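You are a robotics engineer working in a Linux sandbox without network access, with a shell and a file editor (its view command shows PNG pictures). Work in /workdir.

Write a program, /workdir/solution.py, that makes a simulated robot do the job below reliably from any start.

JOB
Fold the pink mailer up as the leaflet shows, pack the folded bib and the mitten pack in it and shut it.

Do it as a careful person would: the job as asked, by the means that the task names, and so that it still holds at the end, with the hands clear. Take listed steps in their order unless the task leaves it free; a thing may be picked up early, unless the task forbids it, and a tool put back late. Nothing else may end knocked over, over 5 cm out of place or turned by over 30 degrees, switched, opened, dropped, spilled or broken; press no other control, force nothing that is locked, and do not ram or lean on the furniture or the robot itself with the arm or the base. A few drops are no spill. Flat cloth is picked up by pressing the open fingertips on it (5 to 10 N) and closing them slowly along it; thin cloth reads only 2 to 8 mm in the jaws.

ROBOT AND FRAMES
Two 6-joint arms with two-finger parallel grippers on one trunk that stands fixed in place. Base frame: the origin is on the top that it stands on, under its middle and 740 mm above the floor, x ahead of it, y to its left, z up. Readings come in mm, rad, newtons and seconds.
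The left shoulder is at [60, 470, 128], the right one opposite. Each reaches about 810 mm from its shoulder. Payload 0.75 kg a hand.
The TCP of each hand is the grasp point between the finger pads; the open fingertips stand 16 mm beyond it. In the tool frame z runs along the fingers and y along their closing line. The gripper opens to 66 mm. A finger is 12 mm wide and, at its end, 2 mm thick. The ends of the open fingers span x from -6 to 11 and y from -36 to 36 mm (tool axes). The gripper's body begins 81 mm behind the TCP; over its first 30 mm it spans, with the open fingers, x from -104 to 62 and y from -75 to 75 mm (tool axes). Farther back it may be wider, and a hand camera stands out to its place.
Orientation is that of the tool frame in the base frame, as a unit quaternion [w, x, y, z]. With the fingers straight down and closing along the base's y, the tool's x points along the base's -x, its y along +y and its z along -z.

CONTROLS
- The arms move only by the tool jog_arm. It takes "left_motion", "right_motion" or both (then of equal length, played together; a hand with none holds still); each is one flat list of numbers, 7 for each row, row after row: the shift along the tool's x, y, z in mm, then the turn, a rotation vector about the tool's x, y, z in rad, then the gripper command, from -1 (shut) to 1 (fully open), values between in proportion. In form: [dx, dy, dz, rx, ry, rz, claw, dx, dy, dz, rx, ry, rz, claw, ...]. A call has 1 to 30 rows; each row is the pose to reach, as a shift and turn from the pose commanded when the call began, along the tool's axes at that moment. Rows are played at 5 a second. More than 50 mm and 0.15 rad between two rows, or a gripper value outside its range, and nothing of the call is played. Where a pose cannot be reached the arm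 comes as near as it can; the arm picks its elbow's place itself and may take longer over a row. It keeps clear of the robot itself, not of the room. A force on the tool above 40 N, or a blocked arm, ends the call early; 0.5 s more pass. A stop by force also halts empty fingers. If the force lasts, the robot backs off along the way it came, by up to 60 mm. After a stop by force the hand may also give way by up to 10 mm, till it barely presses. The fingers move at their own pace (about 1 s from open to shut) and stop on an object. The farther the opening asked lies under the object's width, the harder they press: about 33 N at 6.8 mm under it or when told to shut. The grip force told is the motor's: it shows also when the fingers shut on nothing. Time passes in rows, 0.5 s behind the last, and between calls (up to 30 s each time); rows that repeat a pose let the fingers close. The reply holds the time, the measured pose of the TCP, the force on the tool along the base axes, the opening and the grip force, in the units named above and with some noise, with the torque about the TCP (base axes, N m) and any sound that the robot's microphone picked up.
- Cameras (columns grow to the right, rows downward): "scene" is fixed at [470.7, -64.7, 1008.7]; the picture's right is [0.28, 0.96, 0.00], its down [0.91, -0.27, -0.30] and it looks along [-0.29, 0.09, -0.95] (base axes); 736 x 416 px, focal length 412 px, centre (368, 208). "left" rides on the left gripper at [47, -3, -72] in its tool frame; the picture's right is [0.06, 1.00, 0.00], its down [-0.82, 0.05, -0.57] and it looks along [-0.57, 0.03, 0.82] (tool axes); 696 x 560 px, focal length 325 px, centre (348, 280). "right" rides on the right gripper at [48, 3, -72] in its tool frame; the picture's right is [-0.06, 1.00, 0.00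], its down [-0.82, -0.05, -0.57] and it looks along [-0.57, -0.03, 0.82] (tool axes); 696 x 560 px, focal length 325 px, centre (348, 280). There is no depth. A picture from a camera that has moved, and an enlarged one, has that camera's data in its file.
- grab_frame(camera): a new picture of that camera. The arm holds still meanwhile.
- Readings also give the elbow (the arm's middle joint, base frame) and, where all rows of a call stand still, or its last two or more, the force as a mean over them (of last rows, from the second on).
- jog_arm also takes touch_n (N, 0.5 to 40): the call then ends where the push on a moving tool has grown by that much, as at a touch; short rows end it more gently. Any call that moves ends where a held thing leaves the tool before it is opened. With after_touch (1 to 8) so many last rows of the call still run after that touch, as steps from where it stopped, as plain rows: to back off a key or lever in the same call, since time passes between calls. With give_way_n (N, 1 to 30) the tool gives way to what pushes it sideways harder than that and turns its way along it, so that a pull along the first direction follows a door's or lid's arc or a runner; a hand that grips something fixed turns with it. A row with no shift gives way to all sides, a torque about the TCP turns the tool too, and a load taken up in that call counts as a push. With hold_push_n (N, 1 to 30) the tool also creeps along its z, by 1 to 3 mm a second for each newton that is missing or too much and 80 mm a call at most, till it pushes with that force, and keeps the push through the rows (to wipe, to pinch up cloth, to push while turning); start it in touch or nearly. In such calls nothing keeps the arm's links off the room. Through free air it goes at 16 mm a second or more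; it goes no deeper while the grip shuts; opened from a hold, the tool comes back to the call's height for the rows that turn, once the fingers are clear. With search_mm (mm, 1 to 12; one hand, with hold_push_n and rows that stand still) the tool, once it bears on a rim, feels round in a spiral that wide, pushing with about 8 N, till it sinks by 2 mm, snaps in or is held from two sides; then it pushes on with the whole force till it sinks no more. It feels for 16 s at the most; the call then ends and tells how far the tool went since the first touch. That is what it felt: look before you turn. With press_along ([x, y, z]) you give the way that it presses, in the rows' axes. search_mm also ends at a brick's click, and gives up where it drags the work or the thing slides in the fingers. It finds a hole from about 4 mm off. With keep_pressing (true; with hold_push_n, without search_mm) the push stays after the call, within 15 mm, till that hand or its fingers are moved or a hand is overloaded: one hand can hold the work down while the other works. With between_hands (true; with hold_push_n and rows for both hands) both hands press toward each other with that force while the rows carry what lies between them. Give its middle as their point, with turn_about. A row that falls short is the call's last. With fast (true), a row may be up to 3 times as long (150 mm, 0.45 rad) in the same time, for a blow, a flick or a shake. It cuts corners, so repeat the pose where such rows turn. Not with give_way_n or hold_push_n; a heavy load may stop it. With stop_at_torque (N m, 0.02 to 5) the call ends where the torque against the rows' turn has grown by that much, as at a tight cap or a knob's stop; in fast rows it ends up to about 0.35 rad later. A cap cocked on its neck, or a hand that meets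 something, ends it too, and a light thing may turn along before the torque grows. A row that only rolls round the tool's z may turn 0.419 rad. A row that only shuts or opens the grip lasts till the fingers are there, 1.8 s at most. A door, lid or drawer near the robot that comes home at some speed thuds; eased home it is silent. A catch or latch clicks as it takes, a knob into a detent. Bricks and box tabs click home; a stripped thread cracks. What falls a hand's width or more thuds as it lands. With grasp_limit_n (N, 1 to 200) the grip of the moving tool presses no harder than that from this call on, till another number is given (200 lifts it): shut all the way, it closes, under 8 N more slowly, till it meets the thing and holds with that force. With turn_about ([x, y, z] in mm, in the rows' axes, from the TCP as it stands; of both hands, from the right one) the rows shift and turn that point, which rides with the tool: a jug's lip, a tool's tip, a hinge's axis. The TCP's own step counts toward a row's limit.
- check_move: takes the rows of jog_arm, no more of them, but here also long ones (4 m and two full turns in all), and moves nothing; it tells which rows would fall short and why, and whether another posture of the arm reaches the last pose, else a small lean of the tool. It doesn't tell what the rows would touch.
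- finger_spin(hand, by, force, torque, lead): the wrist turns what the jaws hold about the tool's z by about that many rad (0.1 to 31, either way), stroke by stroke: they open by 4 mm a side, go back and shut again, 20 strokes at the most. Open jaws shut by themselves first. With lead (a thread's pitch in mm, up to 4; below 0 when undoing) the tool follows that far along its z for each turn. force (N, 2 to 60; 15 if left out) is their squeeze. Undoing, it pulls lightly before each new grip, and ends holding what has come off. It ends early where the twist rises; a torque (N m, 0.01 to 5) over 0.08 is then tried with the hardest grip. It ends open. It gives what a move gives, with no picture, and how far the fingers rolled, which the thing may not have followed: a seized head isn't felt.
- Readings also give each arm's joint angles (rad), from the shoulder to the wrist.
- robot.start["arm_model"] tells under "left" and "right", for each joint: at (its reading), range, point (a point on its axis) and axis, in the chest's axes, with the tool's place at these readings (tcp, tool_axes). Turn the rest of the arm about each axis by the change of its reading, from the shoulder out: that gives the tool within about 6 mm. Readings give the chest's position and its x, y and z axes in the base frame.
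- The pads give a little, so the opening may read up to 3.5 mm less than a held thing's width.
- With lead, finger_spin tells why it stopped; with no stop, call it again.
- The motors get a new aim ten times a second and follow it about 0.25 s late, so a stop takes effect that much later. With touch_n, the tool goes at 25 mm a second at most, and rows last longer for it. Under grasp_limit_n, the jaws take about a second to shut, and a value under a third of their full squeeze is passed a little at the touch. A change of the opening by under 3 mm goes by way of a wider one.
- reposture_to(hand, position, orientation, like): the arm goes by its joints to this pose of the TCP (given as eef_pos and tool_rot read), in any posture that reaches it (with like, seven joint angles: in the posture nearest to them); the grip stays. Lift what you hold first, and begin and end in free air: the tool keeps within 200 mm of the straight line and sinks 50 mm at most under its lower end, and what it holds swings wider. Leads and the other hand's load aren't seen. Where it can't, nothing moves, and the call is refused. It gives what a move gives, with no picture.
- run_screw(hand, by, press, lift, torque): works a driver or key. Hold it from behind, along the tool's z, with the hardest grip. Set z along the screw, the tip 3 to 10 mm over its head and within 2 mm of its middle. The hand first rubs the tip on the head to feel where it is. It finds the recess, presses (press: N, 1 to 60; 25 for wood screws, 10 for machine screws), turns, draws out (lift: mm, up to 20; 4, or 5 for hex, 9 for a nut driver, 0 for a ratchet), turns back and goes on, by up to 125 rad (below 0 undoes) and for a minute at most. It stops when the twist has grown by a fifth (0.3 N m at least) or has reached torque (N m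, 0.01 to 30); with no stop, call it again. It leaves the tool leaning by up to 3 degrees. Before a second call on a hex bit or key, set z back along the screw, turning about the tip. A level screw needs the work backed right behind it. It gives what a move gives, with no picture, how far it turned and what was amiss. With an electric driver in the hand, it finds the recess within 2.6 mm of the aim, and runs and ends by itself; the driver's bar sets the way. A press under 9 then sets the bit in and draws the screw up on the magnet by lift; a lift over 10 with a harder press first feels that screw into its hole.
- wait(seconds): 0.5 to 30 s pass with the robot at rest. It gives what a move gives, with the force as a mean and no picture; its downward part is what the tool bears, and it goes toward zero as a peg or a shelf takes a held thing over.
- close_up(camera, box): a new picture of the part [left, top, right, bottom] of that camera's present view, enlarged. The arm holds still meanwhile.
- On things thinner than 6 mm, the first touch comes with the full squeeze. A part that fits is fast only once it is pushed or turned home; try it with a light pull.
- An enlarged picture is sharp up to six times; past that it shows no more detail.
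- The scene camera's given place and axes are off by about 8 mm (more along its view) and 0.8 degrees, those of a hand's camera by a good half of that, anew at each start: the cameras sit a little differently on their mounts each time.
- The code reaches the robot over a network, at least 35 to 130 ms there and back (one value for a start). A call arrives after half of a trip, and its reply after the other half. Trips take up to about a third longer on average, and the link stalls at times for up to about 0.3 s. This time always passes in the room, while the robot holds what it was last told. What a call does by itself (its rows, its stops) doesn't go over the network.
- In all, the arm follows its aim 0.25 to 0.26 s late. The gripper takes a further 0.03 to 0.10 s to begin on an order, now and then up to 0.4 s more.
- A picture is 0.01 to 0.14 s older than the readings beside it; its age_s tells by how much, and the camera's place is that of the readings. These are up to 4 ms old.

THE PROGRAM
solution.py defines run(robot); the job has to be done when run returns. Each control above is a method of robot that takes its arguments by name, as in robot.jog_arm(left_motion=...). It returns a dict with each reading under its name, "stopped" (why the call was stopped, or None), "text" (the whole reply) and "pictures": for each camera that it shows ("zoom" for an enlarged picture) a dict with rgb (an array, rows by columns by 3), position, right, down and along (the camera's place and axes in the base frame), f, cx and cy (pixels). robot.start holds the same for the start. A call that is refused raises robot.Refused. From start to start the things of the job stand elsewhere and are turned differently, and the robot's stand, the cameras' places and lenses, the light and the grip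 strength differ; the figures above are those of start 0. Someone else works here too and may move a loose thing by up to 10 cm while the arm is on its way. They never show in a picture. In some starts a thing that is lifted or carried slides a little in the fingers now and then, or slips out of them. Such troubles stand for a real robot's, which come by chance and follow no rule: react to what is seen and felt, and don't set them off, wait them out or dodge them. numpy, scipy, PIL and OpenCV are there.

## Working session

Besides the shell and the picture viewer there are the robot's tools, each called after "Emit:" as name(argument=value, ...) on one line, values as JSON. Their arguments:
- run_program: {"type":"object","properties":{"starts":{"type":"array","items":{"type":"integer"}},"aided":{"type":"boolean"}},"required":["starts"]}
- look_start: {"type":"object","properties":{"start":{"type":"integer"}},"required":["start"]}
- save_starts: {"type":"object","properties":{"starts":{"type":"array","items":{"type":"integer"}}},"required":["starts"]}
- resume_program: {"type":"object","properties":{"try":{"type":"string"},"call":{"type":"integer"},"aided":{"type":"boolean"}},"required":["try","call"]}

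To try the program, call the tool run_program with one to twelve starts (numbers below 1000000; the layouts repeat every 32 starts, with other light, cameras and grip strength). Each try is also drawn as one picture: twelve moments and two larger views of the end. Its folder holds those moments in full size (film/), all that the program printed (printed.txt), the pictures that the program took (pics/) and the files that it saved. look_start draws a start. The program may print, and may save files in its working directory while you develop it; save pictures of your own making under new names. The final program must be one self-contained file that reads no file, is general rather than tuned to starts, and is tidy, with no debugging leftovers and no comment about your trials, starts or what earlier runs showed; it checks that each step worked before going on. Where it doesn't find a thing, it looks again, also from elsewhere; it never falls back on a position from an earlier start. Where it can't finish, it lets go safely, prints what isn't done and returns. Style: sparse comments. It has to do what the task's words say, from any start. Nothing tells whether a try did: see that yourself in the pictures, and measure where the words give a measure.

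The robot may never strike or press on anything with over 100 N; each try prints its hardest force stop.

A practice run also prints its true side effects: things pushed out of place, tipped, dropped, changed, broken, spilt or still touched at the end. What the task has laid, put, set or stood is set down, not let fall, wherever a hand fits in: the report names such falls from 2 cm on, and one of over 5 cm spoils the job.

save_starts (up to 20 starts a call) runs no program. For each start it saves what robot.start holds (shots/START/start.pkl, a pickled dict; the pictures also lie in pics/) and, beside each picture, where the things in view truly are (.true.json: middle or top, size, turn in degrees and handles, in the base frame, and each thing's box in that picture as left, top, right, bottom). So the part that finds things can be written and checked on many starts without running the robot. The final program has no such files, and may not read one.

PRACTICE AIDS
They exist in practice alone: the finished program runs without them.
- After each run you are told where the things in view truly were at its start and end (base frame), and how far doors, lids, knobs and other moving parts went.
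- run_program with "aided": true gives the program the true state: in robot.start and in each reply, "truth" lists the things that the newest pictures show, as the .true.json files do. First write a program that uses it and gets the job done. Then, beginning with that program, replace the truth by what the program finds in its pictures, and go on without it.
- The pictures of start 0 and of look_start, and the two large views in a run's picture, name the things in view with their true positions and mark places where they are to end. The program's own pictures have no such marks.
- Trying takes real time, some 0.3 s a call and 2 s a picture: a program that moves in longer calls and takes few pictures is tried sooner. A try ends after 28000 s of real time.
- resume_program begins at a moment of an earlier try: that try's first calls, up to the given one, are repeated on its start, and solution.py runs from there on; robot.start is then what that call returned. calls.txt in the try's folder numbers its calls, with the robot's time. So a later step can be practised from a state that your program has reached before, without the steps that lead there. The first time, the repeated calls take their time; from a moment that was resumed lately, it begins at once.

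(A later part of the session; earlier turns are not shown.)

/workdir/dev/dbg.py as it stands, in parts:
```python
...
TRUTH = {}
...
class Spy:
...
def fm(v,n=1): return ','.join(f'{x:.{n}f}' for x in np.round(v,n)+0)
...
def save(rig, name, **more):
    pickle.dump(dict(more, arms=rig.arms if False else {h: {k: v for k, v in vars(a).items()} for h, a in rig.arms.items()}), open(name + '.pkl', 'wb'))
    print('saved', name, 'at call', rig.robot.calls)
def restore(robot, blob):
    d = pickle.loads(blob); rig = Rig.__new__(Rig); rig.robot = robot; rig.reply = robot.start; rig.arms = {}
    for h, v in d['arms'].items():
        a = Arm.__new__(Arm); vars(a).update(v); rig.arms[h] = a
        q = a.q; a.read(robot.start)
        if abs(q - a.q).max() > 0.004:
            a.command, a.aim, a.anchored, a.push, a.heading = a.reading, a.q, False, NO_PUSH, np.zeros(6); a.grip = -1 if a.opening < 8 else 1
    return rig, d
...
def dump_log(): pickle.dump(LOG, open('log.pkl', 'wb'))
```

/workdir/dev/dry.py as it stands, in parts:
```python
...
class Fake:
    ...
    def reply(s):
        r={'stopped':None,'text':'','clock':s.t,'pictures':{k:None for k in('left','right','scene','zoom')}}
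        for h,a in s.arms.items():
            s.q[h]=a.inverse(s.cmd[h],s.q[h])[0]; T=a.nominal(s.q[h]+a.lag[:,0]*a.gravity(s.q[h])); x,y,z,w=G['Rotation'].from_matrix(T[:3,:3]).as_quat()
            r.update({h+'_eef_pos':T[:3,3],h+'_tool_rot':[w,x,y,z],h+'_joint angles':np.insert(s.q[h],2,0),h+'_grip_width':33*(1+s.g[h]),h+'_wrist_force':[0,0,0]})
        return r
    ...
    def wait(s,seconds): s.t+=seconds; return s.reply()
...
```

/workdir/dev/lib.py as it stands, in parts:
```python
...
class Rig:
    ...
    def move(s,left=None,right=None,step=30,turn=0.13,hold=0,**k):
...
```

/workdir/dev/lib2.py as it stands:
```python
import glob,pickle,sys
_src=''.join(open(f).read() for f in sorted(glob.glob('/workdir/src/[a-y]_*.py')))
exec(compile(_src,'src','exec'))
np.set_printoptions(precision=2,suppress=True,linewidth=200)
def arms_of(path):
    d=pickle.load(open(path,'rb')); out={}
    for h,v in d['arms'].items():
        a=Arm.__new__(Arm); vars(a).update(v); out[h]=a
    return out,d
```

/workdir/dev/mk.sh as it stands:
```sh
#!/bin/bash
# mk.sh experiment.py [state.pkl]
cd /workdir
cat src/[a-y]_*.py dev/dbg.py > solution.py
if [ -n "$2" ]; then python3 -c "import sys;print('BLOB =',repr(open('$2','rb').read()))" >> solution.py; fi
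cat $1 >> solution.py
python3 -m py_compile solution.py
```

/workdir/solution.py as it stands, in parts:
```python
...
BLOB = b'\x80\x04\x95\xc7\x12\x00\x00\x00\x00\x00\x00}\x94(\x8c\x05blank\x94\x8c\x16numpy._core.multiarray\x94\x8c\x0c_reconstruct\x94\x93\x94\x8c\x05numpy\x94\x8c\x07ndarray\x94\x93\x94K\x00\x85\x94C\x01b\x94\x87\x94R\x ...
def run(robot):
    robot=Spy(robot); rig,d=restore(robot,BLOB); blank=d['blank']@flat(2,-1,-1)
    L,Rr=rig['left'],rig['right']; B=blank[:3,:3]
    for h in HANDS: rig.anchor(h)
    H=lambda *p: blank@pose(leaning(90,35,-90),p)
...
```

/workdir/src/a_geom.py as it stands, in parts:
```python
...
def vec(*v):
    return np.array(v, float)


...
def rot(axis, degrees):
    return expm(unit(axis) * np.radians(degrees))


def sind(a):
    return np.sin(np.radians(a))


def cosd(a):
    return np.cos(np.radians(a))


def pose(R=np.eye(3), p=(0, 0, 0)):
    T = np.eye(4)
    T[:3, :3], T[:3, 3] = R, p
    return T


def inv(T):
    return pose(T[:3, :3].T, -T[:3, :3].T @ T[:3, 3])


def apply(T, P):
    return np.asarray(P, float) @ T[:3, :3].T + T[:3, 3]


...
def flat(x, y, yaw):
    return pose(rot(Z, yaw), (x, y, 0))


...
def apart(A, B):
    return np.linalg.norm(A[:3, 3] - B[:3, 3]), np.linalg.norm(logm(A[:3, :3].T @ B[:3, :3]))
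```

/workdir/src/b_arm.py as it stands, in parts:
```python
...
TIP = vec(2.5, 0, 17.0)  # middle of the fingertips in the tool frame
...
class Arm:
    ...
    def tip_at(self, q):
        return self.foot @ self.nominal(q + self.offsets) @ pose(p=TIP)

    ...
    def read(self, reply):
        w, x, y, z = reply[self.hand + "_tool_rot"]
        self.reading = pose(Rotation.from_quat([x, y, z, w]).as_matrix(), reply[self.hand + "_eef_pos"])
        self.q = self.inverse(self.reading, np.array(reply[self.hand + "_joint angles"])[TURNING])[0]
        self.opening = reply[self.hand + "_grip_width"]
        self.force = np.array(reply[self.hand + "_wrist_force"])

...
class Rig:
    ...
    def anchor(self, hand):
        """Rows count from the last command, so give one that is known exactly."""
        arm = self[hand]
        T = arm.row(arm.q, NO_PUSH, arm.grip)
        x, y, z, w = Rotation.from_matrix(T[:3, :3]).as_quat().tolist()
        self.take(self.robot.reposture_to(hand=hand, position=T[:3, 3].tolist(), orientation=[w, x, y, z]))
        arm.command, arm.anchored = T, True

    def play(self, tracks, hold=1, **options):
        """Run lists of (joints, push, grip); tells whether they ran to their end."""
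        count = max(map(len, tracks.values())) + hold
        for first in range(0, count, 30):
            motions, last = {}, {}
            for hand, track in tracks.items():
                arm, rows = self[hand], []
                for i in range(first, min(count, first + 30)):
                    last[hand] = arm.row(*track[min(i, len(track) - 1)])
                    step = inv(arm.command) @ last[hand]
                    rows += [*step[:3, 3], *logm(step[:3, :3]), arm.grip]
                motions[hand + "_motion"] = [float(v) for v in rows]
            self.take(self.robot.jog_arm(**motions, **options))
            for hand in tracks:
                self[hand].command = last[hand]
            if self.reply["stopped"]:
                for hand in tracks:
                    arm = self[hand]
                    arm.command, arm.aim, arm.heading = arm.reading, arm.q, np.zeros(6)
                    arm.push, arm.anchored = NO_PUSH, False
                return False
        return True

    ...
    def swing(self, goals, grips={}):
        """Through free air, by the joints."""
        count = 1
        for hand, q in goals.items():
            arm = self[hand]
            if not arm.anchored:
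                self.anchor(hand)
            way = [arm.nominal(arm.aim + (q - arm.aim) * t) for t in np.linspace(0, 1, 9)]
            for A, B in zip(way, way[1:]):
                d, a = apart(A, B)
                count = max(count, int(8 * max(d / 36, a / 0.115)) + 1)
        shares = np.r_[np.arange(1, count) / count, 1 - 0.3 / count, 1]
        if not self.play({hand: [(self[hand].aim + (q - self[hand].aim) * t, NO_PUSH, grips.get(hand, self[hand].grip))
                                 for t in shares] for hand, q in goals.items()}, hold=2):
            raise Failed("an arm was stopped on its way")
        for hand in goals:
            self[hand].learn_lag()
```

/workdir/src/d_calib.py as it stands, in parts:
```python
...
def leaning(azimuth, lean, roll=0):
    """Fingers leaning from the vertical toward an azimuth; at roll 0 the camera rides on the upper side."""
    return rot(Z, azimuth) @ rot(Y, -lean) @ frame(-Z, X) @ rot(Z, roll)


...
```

```bash
cd /workdir; tail -1 runs/022_start4/calls.txt; cat > dev/e17.py <<'EOF'
def run(robot):
    robot=Spy(robot); rig,d=restore(robot,BLOB); blank=d['blank']
    L,Rr=rig['left'],rig['right']; B=blank[:3,:3]
    Rl=leaning(-90,30,90); low=vec(0,-34.6*np.sign(Rl[2,1]),0)
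    T=lambda *p: blank@pose(Rl,vec(*p)-Rl@low)
    sh=lambda tag: print(tag,'e',fm(B.T@(L.tip-L.target)[:3,3]),'F',fm(B.T@L.force,0),TRUTH['Rfront_ear']['now'],rig.reply['clock'])
    A=lambda a,r: T(85,85+r*cosd(a)+2*sind(a),1.2+r*sind(a)-2*cosd(a))
    for waits in([1],[3],[6],[20],[30,30,30]):
        rig.move(80,left=[A(a,44) for a in range(85,166,20)]); sh('in')
        for w in waits: robot.wait(seconds=w)
        rig.move(80,left=[A(a,46) for a in range(165,84,-20)]); sh(waits)
    robot.wait(seconds=20); sh('wait')
    rig.move(80,left=[A(85,70),A(165,70),A(165,44)]); 
    A=lambda a,r: T(85,85+r*cosd(a)-2*sind(a),1.2+r*sind(a)+2*cosd(a))
    Rl=leaning(-90,5,90)
    for a0 in(80,60,40,20):
        rig.move(80,left=[A(a,44) for a in range(140,a0-1,-20)]); sh(('back',a0))
        rig.move(80,left=[A(a,44) for a in range(a0,141,20)]); sh('rel')
    dump_log(); save(rig,'end',blank=blank)
EOF
dev/mk.sh dev/e17.py runs/022_start4/end.pkl; python3 dev/dry.py
```

```text
84 220.8 s wait
dry ok 19 moves 177 s
```

Emit:
resume_program(try="022_start4", call=84, aided=true)

```text
start 4: the program ran to its end; ended at 402 s after 27 calls; force stops 0; side effects: gift box is still touched; picture: runs/023_start4/film.png
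truly, at the start (base frame, mm): pink mailer middle [192.0, -13.0, 2.0], turned 92.0 degrees; folded bib middle [209.0, -343.0, 9.0], turned 83.0 degrees; pink mailer inside top [188.0, -13.0, 3.0], turned 92.0 degrees; mitten pack middle [263.0, 398.0, 9.0], turned 37.0 degrees; pink mailer left front ear middle [280.0, -119.0, 2.0], turned to -0.0 degrees (shut 90.0, open 0.0); pink mailer front wall middle [277.0, -10.0, 2.0], turned to 0.0 degrees (shut 90.0, open 0.0); pink mailer left outer wall middle [197.0, -133.0, 2.0], turned to -0.0 degrees (shut 90.0, open 0.0); pink mailer left wall top middle [198.0, -168.0, 2.0], turned to 0.0 degrees (shut 90.0, open 0.0); pink mailer left inner wall middle [199.0, -202.0, 2.0], turned to 0.0 degrees (shut 90.0, open 0.0); pink mailer right front ear middle [272.0, 99.0, 2.0], turned to -0.0 degrees (shut 90.0, open 0.0); pink mailer right wall top middle [186.0, 141.0, 2.0], turned to 0.0 degrees (shut 90.0, open 0.0); pink mailer right outer wall middle [188.0, 107.0, 2.0], turned to -0.0 degrees (shut 90.0, open 0.0); pink mailer right inner wall middle [185.0, 176.0, 2.0], turned to 0.0 degrees (shut 90.0, open 0.0); pink mailer left back ear middle [112.0, -125.0, 2.0], turned to 0.0 degrees (shut 90.0, open 0.0); pink mailer back wall middle [107.0, -17.0, 2.0], turned to -0.0 degrees (shut 90.0, open 0.0); pink mailer right back ear middle [104.0, 92.0, 2.0], turned to 0.0 degrees (shut 90.0, open 0.0)
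truly, at the end (base frame, mm): pink mailer middle [193.0, -14.0, 2.0], turned 91.0 degrees; folded bib middle [209.0, -343.0, 9.0], turned 83.0 degrees; pink mailer inside top [189.0, -14.0, 3.0], turned 91.0 degrees; mitten pack middle [263.0, 398.0, 9.0], turned 37.0 degrees; pink mailer front wall middle [278.0, -12.0, 2.0], turned to 0.0 degrees (shut 90.0, open 0.0); pink mailer right front ear middle [275.0, 74.0, 25.0], turned to 85.9 degrees (shut 90.0, open 0.0); pink mailer left outer wall middle [196.0, -134.0, 2.0], turned to 0.0 degrees (shut 90.0, open 0.0); pink mailer left front ear middle [279.0, -121.0, 2.0], turned to 0.0 degrees (shut 90.0, open 0.0); pink mailer back wall middle [107.0, -16.0, 2.0], turned to 0.0 degrees (shut 90.0, open 0.0); pink mailer left back ear middle [111.0, -125.0, 2.0], turned to 0.0 degrees (shut 90.0, open 0.0); pink mailer left inner wall middle [197.0, -203.0, 2.0], turned to -0.0 degrees (shut 90.0, open 0.0); pink mailer right outer wall middle [190.0, 106.0, 2.0], turned to 0.0 degrees (shut 90.0, open 0.0); pink mailer right wall top middle [189.0, 141.0, 2.0], turned to -0.0 degrees (shut 90.0, open 0.0); pink mailer right back ear middle [106.0, 92.0, 2.0], turned to -0.0 degrees (shut 90.0, open 0.0); pink mailer lid middle [23.0, -18.0, 2.0], turned to -0.0 degrees (shut 90.0, open 0.0); pink mailer left lid wing middle [26.0, -118.0, 2.0], turned to 0.0 degrees (shut 90.0, open 0.0)
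truly, parts that move: pink mailer left front ear turns from 90 (shut) to 0 (open) degrees: -0 at the start, -0 to -0 on the way, 0 at the end; pink mailer front wall turns from 90 (shut) to 0 (open) degrees: 0 at the start, 0 to 0.4 on the way, 0 at the end; pink mailer left outer wall turns from 90 (shut) to 0 (open) degrees: -0 at the start, -0 to -0 on the way, 0 at the end; pink mailer left wall top turns from 90 (shut) to 0 (open) degrees: 0 at the start, 0 to 0 on the way, -0 at the end; pink mailer left inner wall turns from 90 (shut) to 0 (open) degrees: 0 at the start, 0 to 0 on the way, -0 at the end; pink mailer right front ear turns from 90 (shut) to 0 (open) degrees: -0 at the start, -0 to 163.9 on the way, 85.9 at the end; pink mailer right wall top turns from 90 (shut) to 0 (open) degrees: 0 at the start, 0 to 0 on the way, -0 at the end; pink mailer right outer wall turns from 90 (shut) to 0 (open) degrees: -0 at the start, -0 to 0.1 on the way, 0 at the end
in e 4.2,-3.0,13.6 F -2,4,1 86.1 222.3
[1] e 4.0,-3.0,12.8 F 2,-5,-1 86.1 225.8
in e 4.4,-3.3,13.0 F -3,5,1 86.1 227.6
[3] e 3.9,-2.5,12.8 F 3,-5,0 86.1 233.0
in e 5.1,-3.8,13.4 F -3,4,1 86.1 234.8
[6] e 3.2,-3.3,12.0 F 2,-5,-1 86.1 243.2
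in e 4.6,-3.9,13.5 F -3,4,2 86.1 245.0
[20] e 3.4,-3.5,11.7 F 2,-5,-2 86.1 267.4
in e 4.1,-2.6,13.7 F -3,5,1 86.1 269.2
[30, 30, 30] e 4.7,-3.2,12.7 F 3,-5,-1 86.0 362.8
wait e 4.7,-3.2,12.7 F 3,-5,-1 86.0 362.8
('back', 80) e 3.6,-3.2,12.5 F 3,-7,0 86.0 388.6
rel e 4.6,-4.0,12.9 F -3,6,0 86.0 390.2
('back', 60) e 4.8,-3.0,11.5 F 2,-6,-1 86.0 392.0
rel e 4.6,-3.6,13.3 F -3,7,0 86.0 393.8
('back', 40) e 3.9,-3.9,12.0 F 3,-6,-1 86.0 395.9
rel e 4.5,-3.1,13.3 F -2,7,-1 85.9 397.9
('back', 20) e 4.5,-4.2,12.1 F 2,-6,-1 85.9 400.1
rel e 4.9,-4.2,13.0 F -3,7,0 85.9 402.3
saved end at call 27
```

```bash
cd /workdir; python3 - <<'EOF'
s=open('dev/dbg.py').read()
s=s.replace("if abs(q - a.q).max() > 0.004:","if apart(a.tip_at(q), a.tip)[0] > 1:")
open('dev/dbg.py','w').write(s)
s=open('src/b_arm.py').read()
s=s.replace("""        count = max(map(len, tracks.values())) + hold
""","""        count = max(map(len, tracks.values())) + hold
        for hand in tracks:
            if not self[hand].anchored:
                self.anchor(hand)
""")
s=s.replace("""            if not arm.anchored:
                self.anchor(hand)
            way""","            way")
open('src/b_arm.py','w').write(s)
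EOF
dev/mk.sh dev/e17.py runs/022_start4/end.pkl; python3 dev/dry.py
```

```text
dry ok 19 moves 178 s
```

Emit:
resume_program(try="022_start4", call=84, aided=true)

```text
start 4: the program ran to its end; ended at 403 s after 28 calls; force stops 0; side effects: gift box is still touched; picture: runs/024_start4/film.png
truly, at the start (base frame, mm): pink mailer middle [192.0, -13.0, 2.0], turned 92.0 degrees; folded bib middle [209.0, -343.0, 9.0], turned 83.0 degrees; pink mailer inside top [188.0, -13.0, 3.0], turned 92.0 degrees; mitten pack middle [263.0, 398.0, 9.0], turned 37.0 degrees; pink mailer left front ear middle [280.0, -119.0, 2.0], turned to -0.0 degrees (shut 90.0, open 0.0); pink mailer front wall middle [277.0, -10.0, 2.0], turned to 0.0 degrees (shut 90.0, open 0.0); pink mailer left outer wall middle [197.0, -133.0, 2.0], turned to -0.0 degrees (shut 90.0, open 0.0); pink mailer left wall top middle [198.0, -168.0, 2.0], turned to 0.0 degrees (shut 90.0, open 0.0); pink mailer left inner wall middle [199.0, -202.0, 2.0], turned to 0.0 degrees (shut 90.0, open 0.0); pink mailer right front ear middle [272.0, 99.0, 2.0], turned to -0.0 degrees (shut 90.0, open 0.0); pink mailer right wall top middle [186.0, 141.0, 2.0], turned to 0.0 degrees (shut 90.0, open 0.0); pink mailer right outer wall middle [188.0, 107.0, 2.0], turned to -0.0 degrees (shut 90.0, open 0.0); pink mailer right inner wall middle [185.0, 176.0, 2.0], turned to 0.0 degrees (shut 90.0, open 0.0); pink mailer left back ear middle [112.0, -125.0, 2.0], turned to 0.0 degrees (shut 90.0, open 0.0); pink mailer back wall middle [107.0, -17.0, 2.0], turned to -0.0 degrees (shut 90.0, open 0.0); pink mailer right back ear middle [104.0, 92.0, 2.0], turned to 0.0 degrees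 (shut 90.0, open 0.0)
truly, at the end (base frame, mm): pink mailer middle [193.0, -14.0, 2.0], turned 91.0 degrees; folded bib middle [209.0, -343.0, 9.0], turned 83.0 degrees; pink mailer inside top [189.0, -14.0, 3.0], turned 91.0 degrees; mitten pack middle [263.0, 398.0, 9.0], turned 37.0 degrees; pink mailer front wall middle [278.0, -12.0, 2.0], turned to 0.0 degrees (shut 90.0, open 0.0); pink mailer left outer wall middle [196.0, -134.0, 2.0], turned to 0.0 degrees (shut 90.0, open 0.0); pink mailer right front ear middle [275.0, 87.0, 20.0], turned to 52.0 degrees (shut 90.0, open 0.0); pink mailer left front ear middle [279.0, -121.0, 2.0], turned to 0.0 degrees (shut 90.0, open 0.0); pink mailer back wall middle [107.0, -16.0, 2.0], turned to 0.0 degrees (shut 90.0, open 0.0); pink mailer left wall top middle [196.0, -169.0, 2.0], turned to -0.0 degrees (shut 90.0, open 0.0); pink mailer left back ear middle [111.0, -125.0, 2.0], turned to 0.0 degrees (shut 90.0, open 0.0); pink mailer right outer wall middle [190.0, 106.0, 2.0], turned to 0.0 degrees (shut 90.0, open 0.0); pink mailer left inner wall middle [197.0, -203.0, 2.0], turned to -0.0 degrees (shut 90.0, open 0.0); pink mailer right wall top middle [189.0, 141.0, 2.0], turned to -0.0 degrees (shut 90.0, open 0.0); pink mailer right back ear middle [106.0, 92.0, 2.0], turned to -0.0 degrees (shut 90.0, open 0.0); pink mailer lid middle [23.0, -18.0, 2.0], turned to -0.0 degrees (shut 90.0, open 0.0)
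truly, parts that move: pink mailer left front ear turns from 90 (shut) to 0 (open) degrees: -0 at the start, -0 to -0 on the way, 0 at the end; pink mailer front wall turns from 90 (shut) to 0 (open) degrees: 0 at the start, 0 to 0.1 on the way, 0 at the end; pink mailer left outer wall turns from 90 (shut) to 0 (open) degrees: -0 at the start, -0 to -0 on the way, 0 at the end; pink mailer left wall top turns from 90 (shut) to 0 (open) degrees: 0 at the start, 0 to 0 on the way, -0 at the end; pink mailer left inner wall turns from 90 (shut) to 0 (open) degrees: 0 at the start, 0 to 0 on the way, -0 at the end; pink mailer right front ear turns from 90 (shut) to 0 (open) degrees: -0 at the start, -0 to 165.7 on the way, 52 at the end; pink mailer right wall top turns from 90 (shut) to 0 (open) degrees: 0 at the start, 0 to 0 on the way, -0 at the end; pink mailer right outer wall turns from 90 (shut) to 0 (open) degrees: -0 at the start, -0 to -0 on the way, 0 at the end
in e 0.8,0.9,-0.5 F -2,5,2 164.3 223.2
[1] e 0.5,0.0,-0.3 F 3,-5,0 93.8 226.6
in e 1.2,-0.3,0.2 F -3,4,2 164.1 228.4
[3] e 0.3,0.4,-0.3 F 3,-5,-2 97.7 233.8
in e 0.8,0.3,0.0 F -2,5,2 163.9 235.6
[6] e 0.2,-0.2,-0.6 F 2,-6,0 98.4 244.0
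in e 0.7,0.8,-0.2 F -2,5,2 164.1 245.8
[20] e -0.5,-0.8,-1.2 F 3,-5,-1 99.0 268.2
in e 0.9,1.1,0.7 F -2,5,1 163.2 270.0
[30, 30, 30] e 0.3,0.1,-0.6 F 3,-5,-1 99.8 363.6
wait e 0.3,0.1,-0.6 F 3,-5,-1 99.7 363.6
('back', 80) e 0.5,0.1,-0.2 F 3,-7,-1 79.1 389.4
rel e 0.4,-0.4,-0.4 F -3,7,0 80.5 391.1
('back', 60) e 0.3,-0.5,-0.6 F 4,-6,-1 60.5 392.9
rel e 0.3,-0.1,-0.3 F -2,8,0 80.5 394.7
('back', 40) e -0.2,-1.6,0.4 F 2,-6,-1 42.4 396.7
rel e 0.5,0.9,-0.8 F -2,6,1 73.2 398.8
('back', 20) e -0.2,-0.5,0.4 F 2,-6,-2 21.5 401.0
rel e 0.7,-0.1,-0.8 F -3,7,1 52.0 403.2
saved end at call 28
```

```bash
cd /workdir; cat > dev/geo.py <<'EOF'
# offline geometry: hand point cloud, card panels, pole
from scipy.spatial import cKDTree
def _loft(a,b,step=7):
    # a,b = (x0,x1,y0,y1,z)
    P=[]; n=int(abs(a[4]-b[4])/step)+2
    for k,t in enumerate(np.linspace(0,1,n)):
        x0,x1,y0,y1,z=np.array(a)*(1-t)+np.array(b)*t
        xs=np.linspace(x0,x1,int((x1-x0)/step)+2); ys=np.linspace(y0,y1,int(abs(y1-y0)/step)+2)
        P+=[(x,y,z) for i,x in enumerate(xs) for j,y in enumerate(ys) if k in(0,n-1) or i in(0,len(xs)-1) or j in(0,len(ys)-1)]
    return np.array(P)
_F=np.r_[_loft((-3,8,0,2,17),(-32,28,5,30,-53),5),_loft((-32,28,5,30,-60),(-30,30,0,36,-81),9)]
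_BODY={'rail':_loft((-28,28,-75,75,-81),(-28,28,-75,75,-111),10),'cam':_loft((30,62,-22,22,-65),(30,62,-22,22,-111),10),
       'bracket':_loft((-104,-28,-30,30,-100),(-104,-28,-30,30,-142),12),'wrist':_loft((-38,38,-38,38,-111),(-38,38,-38,38,-215),14)}
def hand_parts(T,w):
    T=T@pose(p=-TIP); d={k:apply(T,v) for k,v in _BODY.items()}
    for n,s in(('f+',1),('f-',-1)):
        P=(_F+(0,w/2,0))*(1,s,1); d[n+'tip']=apply(T,P[P[:,2]>5]); d[n]=apply(T,P[P[:,2]<=5])
    return d
def _hinge(p,axis,a): return pose(p=p)@pose(rot(axis,a))@pose(p=-np.array(p,float))
def panels(A):
    g=lambda k:A.get(k,0); h=1.3; out={'base':(np.eye(4),[(-54,-88),(54,-88),(54,88),(-54,88)])}
    fw=_hinge((54,0,h),-Y,g('front')); bw=_hinge((-54,0,h),Y,g('back')); lid=bw@_hinge((-116.7,0,h),Y,g('lid'))
    out['front']=(fw,[(54,-85),(117.2,-85),(117.2,85),(54,85)]); out['back']=(bw,[(-54,-85),(-116.7,-85),(-116.7,85),(-54,85)])
    out['lid']=(lid,[(-116.7,-77),(-222.5,-77),(-222.5,77),(-116.7,77)])
    out['tuck_flap']=(lid@_hinge((-222.5,0,h),Y,g('tuck_flap')),[(-222.5,-73),(-262,-72),(-276,-63),(-279.7,-52),(-279.7,52),(-276,63),(-262,72),(-222.5,73)])
    for n,s in(('R',1),('L',-1)):
        m=lambda P,sx=1:[(x*sx,y*s) for x,y in P]; ear=[(57.7,85),(115,85),(113.5,110),(99.2,135),(61.6,135),(57.7,131)]
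        out[n+'front_ear']=(fw@_hinge((0,84.9*s,h),X*s,g(n+'front_ear')),m(ear)); out[n+'back_ear']=(bw@_hinge((0,84.9*s,h),X*s,g(n+'back_ear')),m(ear,-1))
        out[n+'lid_wing']=(lid@_hinge((0,77.2*s,h),X*s,g(n+'lid_wing')),m([(-120,77.2),(-121.6,86),(-125,95),(-131,104),(-140.4,113.8),(-151,122.6),(-164.8,131.5),(-197,131.7),(-216.5,77.2)]))
        o=_hinge((0,88.3*s,h),X*s,g(n+'outer')); t=o@_hinge((0,151.25*s,h),X*s,g(n+'top')); i=t@_hinge((0,158.1*s,h),X*s,g(n+'inner'))
        out[n+'outer']=(o,m([(-55.5,88.3),(55.5,88.3),(55.5,151.2),(-55.5,151.2)])); out[n+'top']=(t,m([(-51,151.2),(51,151.2),(51,158.1),(-51,158.1)]))
        out[n+'inner']=(i,m([(-51,158.1),(51,158.1),(48.3,219.7),(39,223),(-39,223),(-48.3,219.7)]))
    return out
def _sd(P,T,poly):
    # signed clearance of a solid's points from a convex panel; negative = the solid crosses it
    Q=apply(inv(T),P); V=np.array(poly,float); E=np.roll(V,-1,0)-V; N=E[:,::-1]*(1,-1); N/=np.linalg.norm(N,axis=1)[:,None]
    if ((V.mean(0)-V)*N).sum()>0: N=-N
    e=((Q[:,None,:2]-V)*N).sum(2).max(1); z=Q[:,2]-1.3; ins=e<0
    if ins.any() and z[ins].min()<1.3 and z[ins].max()>-1.3:
        near=ins&(abs(z)<5)
        if near.any(): return -min(1.3-z[ins].min(),z[ins].max()+1.3,-e[near].min())
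    return np.hypot(np.maximum(e,0),np.maximum(abs(z)-1.3,0)).min()
def clear(T,w,A,box=np.eye(4),other=None,skip=()):
    parts=hand_parts(T,w); out={}; pn=panels(A)
    for k,P in parts.items():
        Pb=apply(inv(box),P)
        for n,(M,poly) in pn.items():
            if n not in skip: out[n,k]=_sd(Pb,M,poly)
        out['table',k]=P[:,2].min(); r=np.hypot(P[:,0],P[:,1])
        out['pole',k]=min((r-22).min(),np.maximum(r-50,P[:,2]-105).min())
        if other is not None: out['hand',k]=other.query(P)[0].min()-3
    return out
def cloud(T,w): return cKDTree(np.concatenate(list(hand_parts(T,w).values())))
def brief(c,lim=6):
    best={}
    for (n,k),v in c.items():
        kk=(n,'tip' if 'tip' in k else '')
        if v<lim and v<best.get(kk,(99,))[0]: best[kk]=(v,k)
    return ' '.join(f'{n}/{k}:{v:.0f}' for (n,_),(v,k) in sorted(best.items(),key=lambda t:t[1][0]))
def draw(items,name='/tmp/a.png',sc=1.15):
    # items: list of (angles, [(T,w),...]) in box frame; three views each
    rows=[]
    for A,hands in items:
        views=[]
        for u,v,o in((X,Z,(190,270)),(Y,Z,(200,270)),(Y,-X,(200,140))):
            im=np.full((int(290*sc),int(400*sc),3),255,'u1'); px=lambda P:np.round(np.c_[o[0]+P@u,o[1]-P@v]*sc).astype('i4')
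            for (T,w),c in zip(hands,((200,120,0),(0,150,0))):
                for P in hand_parts(T,w).values(): cv2.polylines(im,[cv2.convexHull(px(P))],True,c,1,cv2.LINE_AA)
            for n,(M,poly) in panels(A).items(): cv2.polylines(im,[px(apply(M,[(x,y,1.3) for x,y in poly]))],True,(120,60,220),1,cv2.LINE_AA)
            views.append(im)
        rows.append(np.hstack(views))
    cv2.imwrite(name,np.vstack(rows))
EOF
cat > dev/g1.py <<'EOF'
exec(open('/workdir/dev/lib2.py').read()); exec(open('/workdir/dev/geo.py').read())
import itertools
box=flat(190,0,0); A_,d=arms_of('dev/s4.pkl'); L=A_['left']; Rr=A_['right']
for th in(0,10,20,35,50,70,90,110,130,150):
    p=vec(-54-48*cosd(th)-5*sind(th),72,max(1,1.3+48*sind(th)-4*cosd(th))); res=[]
    for az,lean,roll in itertools.product((-110,-100,-90,-80,-70,-55),(35,45,52,60,67,74),(45,90,135)):
        T=box@pose(leaning(az,lean,roll),p); c=clear(T,0,dict(back=th,Rback_ear=50),box,skip=('back','Rback_ear','Linner','Ltop','Louter','Lback_ear','Lfront_ear','Llid_wing','tuck_flap','Rtop','base','front'))
        m=min(v for (n,k),v in c.items() if 'tip' not in k and not(n=='table' and k[0]=='f'))
        ear=next((e for e in range(0,80,5) if min(_sd(apply(inv(box),P),*panels(dict(back=th,Rback_ear=e))['Rback_ear']) for k,P in hand_parts(T,0).items() if k in('f+','f-'))>-1),90) if m>0 else 99
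        res.append((min(m,10)-ear/8,az,lean,roll,round(m),ear))
    print(th,[r[1:] for r in sorted(res,reverse=True)[:5]])
EOF
time python3 dev/g1.py
```

```text
0 [(-90, 35, 45, 11, 0), (-100, 45, 135, 11, 0), (-100, 45, 90, 10, 0), (-100, 35, 135, 11, 0), (-100, 35, 90, 11, 0)]
10 [(-110, 35, 135, 8, 0), (-110, 35, 90, 8, 0), (-110, 35, 45, 8, 0), (-100, 35, 135, 7, 0), (-100, 35, 90, 7, 0)]
20 [(-110, 35, 135, 6, 0), (-110, 35, 90, 6, 0), (-110, 35, 45, 6, 0), (-100, 35, 135, 5, 0), (-100, 35, 45, 5, 0)]
35 [(-110, 35, 45, 2, 0), (-100, 35, 45, 0, 0), (-110, 60, 135, 7, 90), (-110, 60, 90, 6, 90), (-110, 52, 135, 6, 90)]
50 [(-110, 67, 135, 6, 90), (-110, 60, 135, 5, 90), (-100, 67, 135, 5, 90), (-110, 60, 45, 5, 90), (-110, 52, 135, 3, 90)]
70 [(-55, 67, 45, 2, 5), (-55, 74, 135, 1, 15), (-110, 67, 135, 3, 90), (-100, 74, 135, 1, 90), (-110, 74, 135, 1, 90)]
90 [(-55, 74, 135, 7, 0), (-55, 60, 45, 7, 0), (-55, 67, 45, 6, 0), (-55, 67, 135, 5, 0), (-55, 74, 90, 4, 0)]
110 [(-55, 67, 135, 10, 0), (-55, 60, 45, 10, 0), (-55, 52, 45, 9, 0), (-55, 60, 135, 9, 0), (-55, 45, 45, 8, 0)]
130 [(-55, 67, 135, 13, 0), (-55, 60, 135, 12, 0), (-55, 60, 90, 11, 0), (-55, 60, 45, 12, 0), (-55, 52, 135, 10, 0)]
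150 [(-55, 60, 135, 14, 0), (-55, 60, 90, 13, 0), (-55, 52, 135, 14, 0), (-55, 52, 90, 14, 0), (-55, 52, 45, 14, 0)]
real	0m17.561s
user	0m16.938s
sys	0m0.421s
```

```bash
cd /workdir; ls; ls dev src; wc -l src/*.py dev/*.py; cat src/a_geom.py src/b_arm.py
```

```text
__pycache__
dev
pics
runs
shots
solution.py
src
start0
dev:
b_arm_old.py
c1.py
c2.py
c3.py
c4.py
dbg.py
dry.py
e1.py
e10.py
e11.py
e12.py
e13.py
e14.py
e15.py
e16.py
e17.py
e2.py
e3.py
e4.py
e5.py
e6.py
e7.py
e8.py
e9.py
g1.py
geo.py
k1.py
k2.py
k3.py
k4.py
k5.py
k6.py
lib.py
lib2.py
mk.sh
mont.py
o2.py
ortho.py
res_007_start2.pkl
res_007_start6.pkl
s4.pkl
vis.py

src:
a_geom.py
b_arm.py
c_vision.py
d_calib.py
   92 src/a_geom.py
  223 src/b_arm.py
  159 src/c_vision.py
   86 src/d_calib.py
  210 dev/b_arm_old.py
   18 dev/c1.py
   34 dev/c2.py
   28 dev/c3.py
   12 dev/c4.py
   55 dev/dbg.py
   43 dev/dry.py
   15 dev/e1.py
   33 dev/e10.py
   29 dev/e11.py
   35 dev/e12.py
   53 dev/e13.py
   46 dev/e14.py
   23 dev/e15.py
   19 dev/e16.py
   19 dev/e17.py
   22 dev/e2.py
   30 dev/e3.py
   17 dev/e4.py
   20 dev/e5.py
   26 dev/e6.py
   24 dev/e7.py
   27 dev/e8.py
   24 dev/e9.py
   11 dev/g1.py
   72 dev/geo.py
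   15 dev/k1.py
   14 dev/k2.py
   23 dev/k3.py
   20 dev/k4.py
   11 dev/k5.py
   13 dev/k6.py
  104 dev/lib.py
    9 dev/lib2.py
   13 dev/mont.py
   17 dev/o2.py
   26 dev/ortho.py
   66 dev/vis.py
 1836 total
import cv2
import numpy as np
from scipy.optimize import least_squares
from scipy.spatial.transform import Rotation

X, Y, Z = np.eye(3)
HANDS = ("left", "right")
SIDE = {"left": 1, "right": -1}


class Failed(Exception):
    pass


def vec(*v):
    return np.array(v, float)


def unit(v):
    v = np.asarray(v, float)
    return v / np.linalg.norm(v)


def expm(w):
    return cv2.Rodrigues(np.asarray(w, float).reshape(3, 1))[0]


def logm(R):
    w = 0.5 * vec(R[2, 1] - R[1, 2], R[0, 2] - R[2, 0], R[1, 0] - R[0, 1])
    s, c = np.linalg.norm(w), (np.trace(R) - 1) / 2
    if c < -0.9:
        return Rotation.from_matrix(R).as_rotvec()
    return w * (np.arctan2(s, c) / s) if s > 1e-9 else w


def rot(axis, degrees):
    return expm(unit(axis) * np.radians(degrees))


def sind(a):
    return np.sin(np.radians(a))


def cosd(a):
    return np.cos(np.radians(a))


def pose(R=np.eye(3), p=(0, 0, 0)):
    T = np.eye(4)
    T[:3, :3], T[:3, 3] = R, p
    return T


def inv(T):
    return pose(T[:3, :3].T, -T[:3, :3].T @ T[:3, 3])


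def apply(T, P):
    return np.asarray(P, float) @ T[:3, :3].T + T[:3, 3]


def twist(x):
    """Pose from a shift (mm) and a turn (degrees)."""
    return pose(expm(np.radians(x[3:6])), x[:3])


def flat(x, y, yaw):
    return pose(rot(Z, yaw), (x, y, 0))


def yaw_of(T):
    return np.degrees(np.arctan2(T[1, 0], T[0, 0]))


def frame(z, x):
    z, x = unit(z), np.asarray(x, float)
    x = unit(x - z * (x @ z))
    return np.c_[x, np.cross(z, x), z]


def orthonormal(M):
    u, _, v = np.linalg.svd(M)
    return u @ v


def blend(A, B, t):
    R = A[:3, :3] @ expm(t * logm(A[:3, :3].T @ B[:3, :3]))
    return pose(R, A[:3, 3] + t * (B[:3, 3] - A[:3, 3]))


def apart(A, B):
    return np.linalg.norm(A[:3, 3] - B[:3, 3]), np.linalg.norm(logm(A[:3, :3].T @ B[:3, :3]))


# ---------------------------------------------------------------- arms

TIP = vec(2.5, 0, 17.0)  # middle of the fingertips in the tool frame
TURNING = [0, 1, 3, 4, 5, 6]
STIFFNESS = vec(80, 265, 227, 25, 40, 10.4) * 1000  # N mm / rad
LAG = np.radians([(0, 0.34), (0.1, 0.058), (0.105, 0.064), (0.55, 0.09), (0.5, 0.09), (0, 0.28)])
NO_PUSH = np.zeros(3)


class Arm:
    """Kinematics of one arm, with its calibration and its lag behind the command."""

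    def __init__(self, hand, start):
        model, chest = start["arm_model"][hand], np.array(start["chest position"])
        self.hand, self.side = hand, SIDE[hand]
        self.zero = np.array(model["at"])[TURNING]
        self.limits = np.array(model["range"])[TURNING]
        self.points = np.array(model["point"])[TURNING] + chest
        self.axes = np.array([unit(model["axis"][i]) for i in TURNING])
        self.home = pose(orthonormal(np.array(model["tool_axes"]).T), model["tcp"] + chest)
        self.set_errors(np.zeros(17))
        self.lag = LAG.copy()
        self.heading, self.lags, self.push, self.anchored = np.zeros(6), [], NO_PUSH, False
        self.read(start)
        self.command, self.aim, self.grip = self.reading, self.q, 1.0

    def set_errors(self, x):
        """Foot pose (6), joint offsets (5) and camera mount (6)."""
        foot = pose(p=self.points[0])
        self.errors = x
        self.foot = foot @ twist(x[:6]) @ inv(foot)
        self.offsets = np.radians(np.r_[0, x[6:11]])
        self.mount = twist(x[11:17])

    def chain(self, q):
        R, t, points, axes = np.eye(3), np.zeros(3), [], []
        for point, axis, angle in zip(self.points, self.axes, q - self.zero):
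            points.append(R @ point + t)
            axes.append(R @ axis)
            R = R @ expm(axis * angle)
            t = points[-1] - R @ point
        return pose(R, t) @ self.home, np.array(points), np.array(axes)

    def nominal(self, q):
        return self.chain(q)[0]

    def inverse(self, T, q):
        weight = vec(1, 1, 1, 200, 200, 200)
        for _ in range(50):
            now, points, axes = self.chain(q)
            e = np.r_[T[:3, 3] - now[:3, 3], logm(T[:3, :3] @ now[:3, :3].T)] * weight
            if np.linalg.norm(e) < 0.03:
                break
            J = np.c_[np.cross(axes, now[:3, 3] - points), axes].T * weight[:, None]
            d = np.linalg.solve(J.T @ J + 30 * np.eye(6), J.T @ e)
            q = np.clip(q + d * min(1, 0.3 / abs(d).max()), *self.limits.T)
        return q, np.linalg.norm(e)

    def tip_at(self, q):
        return self.foot @ self.nominal(q + self.offsets) @ pose(p=TIP)

    def solve(self, T, q=None):
        """Joint readings that put the fingertips truly at T, and the miss."""
        seed = (self.aim if q is None else q) + self.offsets
        q, miss = self.inverse(inv(self.foot) @ T @ pose(p=-TIP), seed)
        return q - self.offsets, miss

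    def correction(self, q):
        return self.foot @ self.nominal(q + self.offsets) @ inv(self.nominal(q))

    @property
    def tip(self):
        return self.tip_at(self.q)

    @property
    def target(self):
        return self.tip_at(self.aim)

    def read(self, reply):
        w, x, y, z = reply[self.hand + "_tool_rot"]
        self.reading = pose(Rotation.from_quat([x, y, z, w]).as_matrix(), reply[self.hand + "_eef_pos"])
        self.q = self.inverse(self.reading, np.array(reply[self.hand + "_joint angles"])[TURNING])[0]
        self.opening = reply[self.hand + "_grip_width"]
        self.force = np.array(reply[self.hand + "_wrist_force"])

    def gravity(self, q):
        T, points, axes = self.chain(q)
        masses = [(1, (points[1] + points[2]) / 2, 1.4), (2, (points[2] + points[4]) / 2, 1.0),
                  (3, points[4], 0.45), (5, T[:3, 3] - 115 * T[:3, 2], 1.0)]
        torque = np.zeros(6)
        for last, centre, mass in masses:
            lever = (centre - points[:last + 1]) * mass * 9.81e-3
            torque[:last + 1] += axes[:last + 1, 1] * lever[:, 0] - axes[:last + 1, 0] * lever[:, 1]
        return torque

    def drag(self, q):
        """What each joint's lag is made of: the weight on it, and friction that grows with that weight."""
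        torque = self.gravity(q)
        return np.c_[torque, -self.heading * (1 + abs(torque) * (0, 1, 1, 0, 0, 0))]

    def learn_lag(self):
        """Fit sag and friction to the lags seen after moves through free air."""
        self.lags.append((self.drag(self.q), abs(self.heading) > 0.99, self.q - self.inverse(self.command, self.q)[0]))
        drag, moved, lag = map(np.array, zip(*self.lags[-40:]))
        for j, trust in enumerate((1.5, 6, 6, 3, 2, 2)):
            A, b = np.r_[drag[moved[:, j], j], np.eye(2) * trust], np.r_[lag[moved[:, j], j], LAG[j] * trust]
            self.lag[j] = np.linalg.lstsq(A, b, rcond=None)[0]

    def jacobian(self, q):
        T, points, axes = self.chain(q)
        return self.foot[:3, :3] @ np.cross(axes, apply(T, TIP) - points).T

    def row(self, q, push, grip):
        """Take q as the next aim and give the commanded pose that leads there and pushes so."""
        self.heading = np.clip(self.heading + (q - self.aim) / np.radians(0.05), -1, 1)
        self.aim, self.push, self.grip = q, push, grip
        lead = push @ self.jacobian(q) / STIFFNESS - (self.drag(q) * self.lag).sum(1)
        return self.nominal(np.clip(q + lead, *self.limits.T))


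class Step:
    """A fingertip pose to reach, the push to give there and the grip command."""

    def __init__(self, T, push=NO_PUSH, grip=None):
        self.T, self.push, self.grip = T, np.asarray(push, float), grip


class Rig:
    """Moves both hands along true fingertip poses."""

    def __init__(self, robot):
        self.robot = robot
        self.arms = {hand: Arm(hand, robot.start) for hand in HANDS}
        self.reply = robot.start

    def __getitem__(self, hand):
        return self.arms[hand]

    def take(self, reply):
        self.reply = reply
        for arm in self.arms.values():
            arm.read(reply)

    def picture(self, camera, box=None):
        if box is None:
            return self.robot.grab_frame(camera=camera)["pictures"][camera]
        return self.robot.close_up(camera=camera, box=[int(v) for v in box])["pictures"]["zoom"]

    def anchor(self, hand):
        """Rows count from the last command, so give one that is known exactly."""
        arm = self[hand]
        T = arm.row(arm.q, NO_PUSH, arm.grip)
        x, y, z, w = Rotation.from_matrix(T[:3, :3]).as_quat().tolist()
        self.take(self.robot.reposture_to(hand=hand, position=T[:3, 3].tolist(), orientation=[w, x, y, z]))
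        arm.command, arm.anchored = T, True

    def play(self, tracks, hold=1, **options):
        """Run lists of (joints, push, grip); tells whether they ran to their end."""
        count = max(map(len, tracks.values())) + hold
        for hand in tracks:
            if not self[hand].anchored:
                self.anchor(hand)
        for first in range(0, count, 30):
            motions, last = {}, {}
            for hand, track in tracks.items():
                arm, rows = self[hand], []
                for i in range(first, min(count, first + 30)):
                    last[hand] = arm.row(*track[min(i, len(track) - 1)])
                    step = inv(arm.command) @ last[hand]
                    rows += [*step[:3, 3], *logm(step[:3, :3]), arm.grip]
                motions[hand + "_motion"] = [float(v) for v in rows]
            self.take(self.robot.jog_arm(**motions, **options))
            for hand in tracks:
                self[hand].command = last[hand]
            if self.reply["stopped"]:
                for hand in tracks:
                    arm = self[hand]
                    arm.command, arm.aim, arm.heading = arm.reading, arm.q, np.zeros(6)
                    arm.push, arm.anchored = NO_PUSH, False
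                return False
        return True

    def move(self, speed=100, hold=1, options={}, **paths):
        """Straight lines through the given steps or poses, at speed mm/s."""
        tracks = {hand: [] for hand in paths}
        now = {hand: (self[hand].target, self[hand].aim, self[hand].push, self[hand].grip) for hand in paths}
        turn = min(0.1, 0.03 + speed / 1000)
        for i in range(max(map(len, paths.values()))):
            goals = {hand: path[min(i, len(path) - 1)] for hand, path in paths.items()}
            goals = {hand: goal if isinstance(goal, Step) else Step(goal) for hand, goal in goals.items()}
            count = 1
            for hand, goal in goals.items():
                shift, angle = apart(now[hand][0], goal.T)
                rise = np.linalg.norm(goal.push - now[hand][2])
                count = max(count, int(max(shift / (speed / 5), angle / turn, rise / 1.5) + 0.99))
            for hand, goal in goals.items():
                T, q, push, grip = now[hand]
                grip = grip if goal.grip is None else goal.grip
                for t in np.arange(1, count + 1) / count:
                    q, miss = self[hand].solve(blend(T, goal.T, t), q)
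                    if miss > 3:
                        raise Failed(f"the {hand} hand cannot reach {np.round(goal.T[:3, 3])}")
                    tracks[hand].append((q, push + (goal.push - push) * t, grip))
                now[hand] = goal.T, q, goal.push, grip
        return self.play(tracks, hold, **options)

    def swing(self, goals, grips={}):
        """Through free air, by the joints."""
        count = 1
        for hand, q in goals.items():
            arm = self[hand]
            way = [arm.nominal(arm.aim + (q - arm.aim) * t) for t in np.linspace(0, 1, 9)]
            for A, B in zip(way, way[1:]):
                d, a = apart(A, B)
                count = max(count, int(8 * max(d / 36, a / 0.115)) + 1)
        shares = np.r_[np.arange(1, count) / count, 1 - 0.3 / count, 1]
        if not self.play({hand: [(self[hand].aim + (q - self[hand].aim) * t, NO_PUSH, grips.get(hand, self[hand].grip))
                                 for t in shares] for hand, q in goals.items()}, hold=2):
            raise Failed("an arm was stopped on its way")
        for hand in goals:
            self[hand].learn_lag()
```

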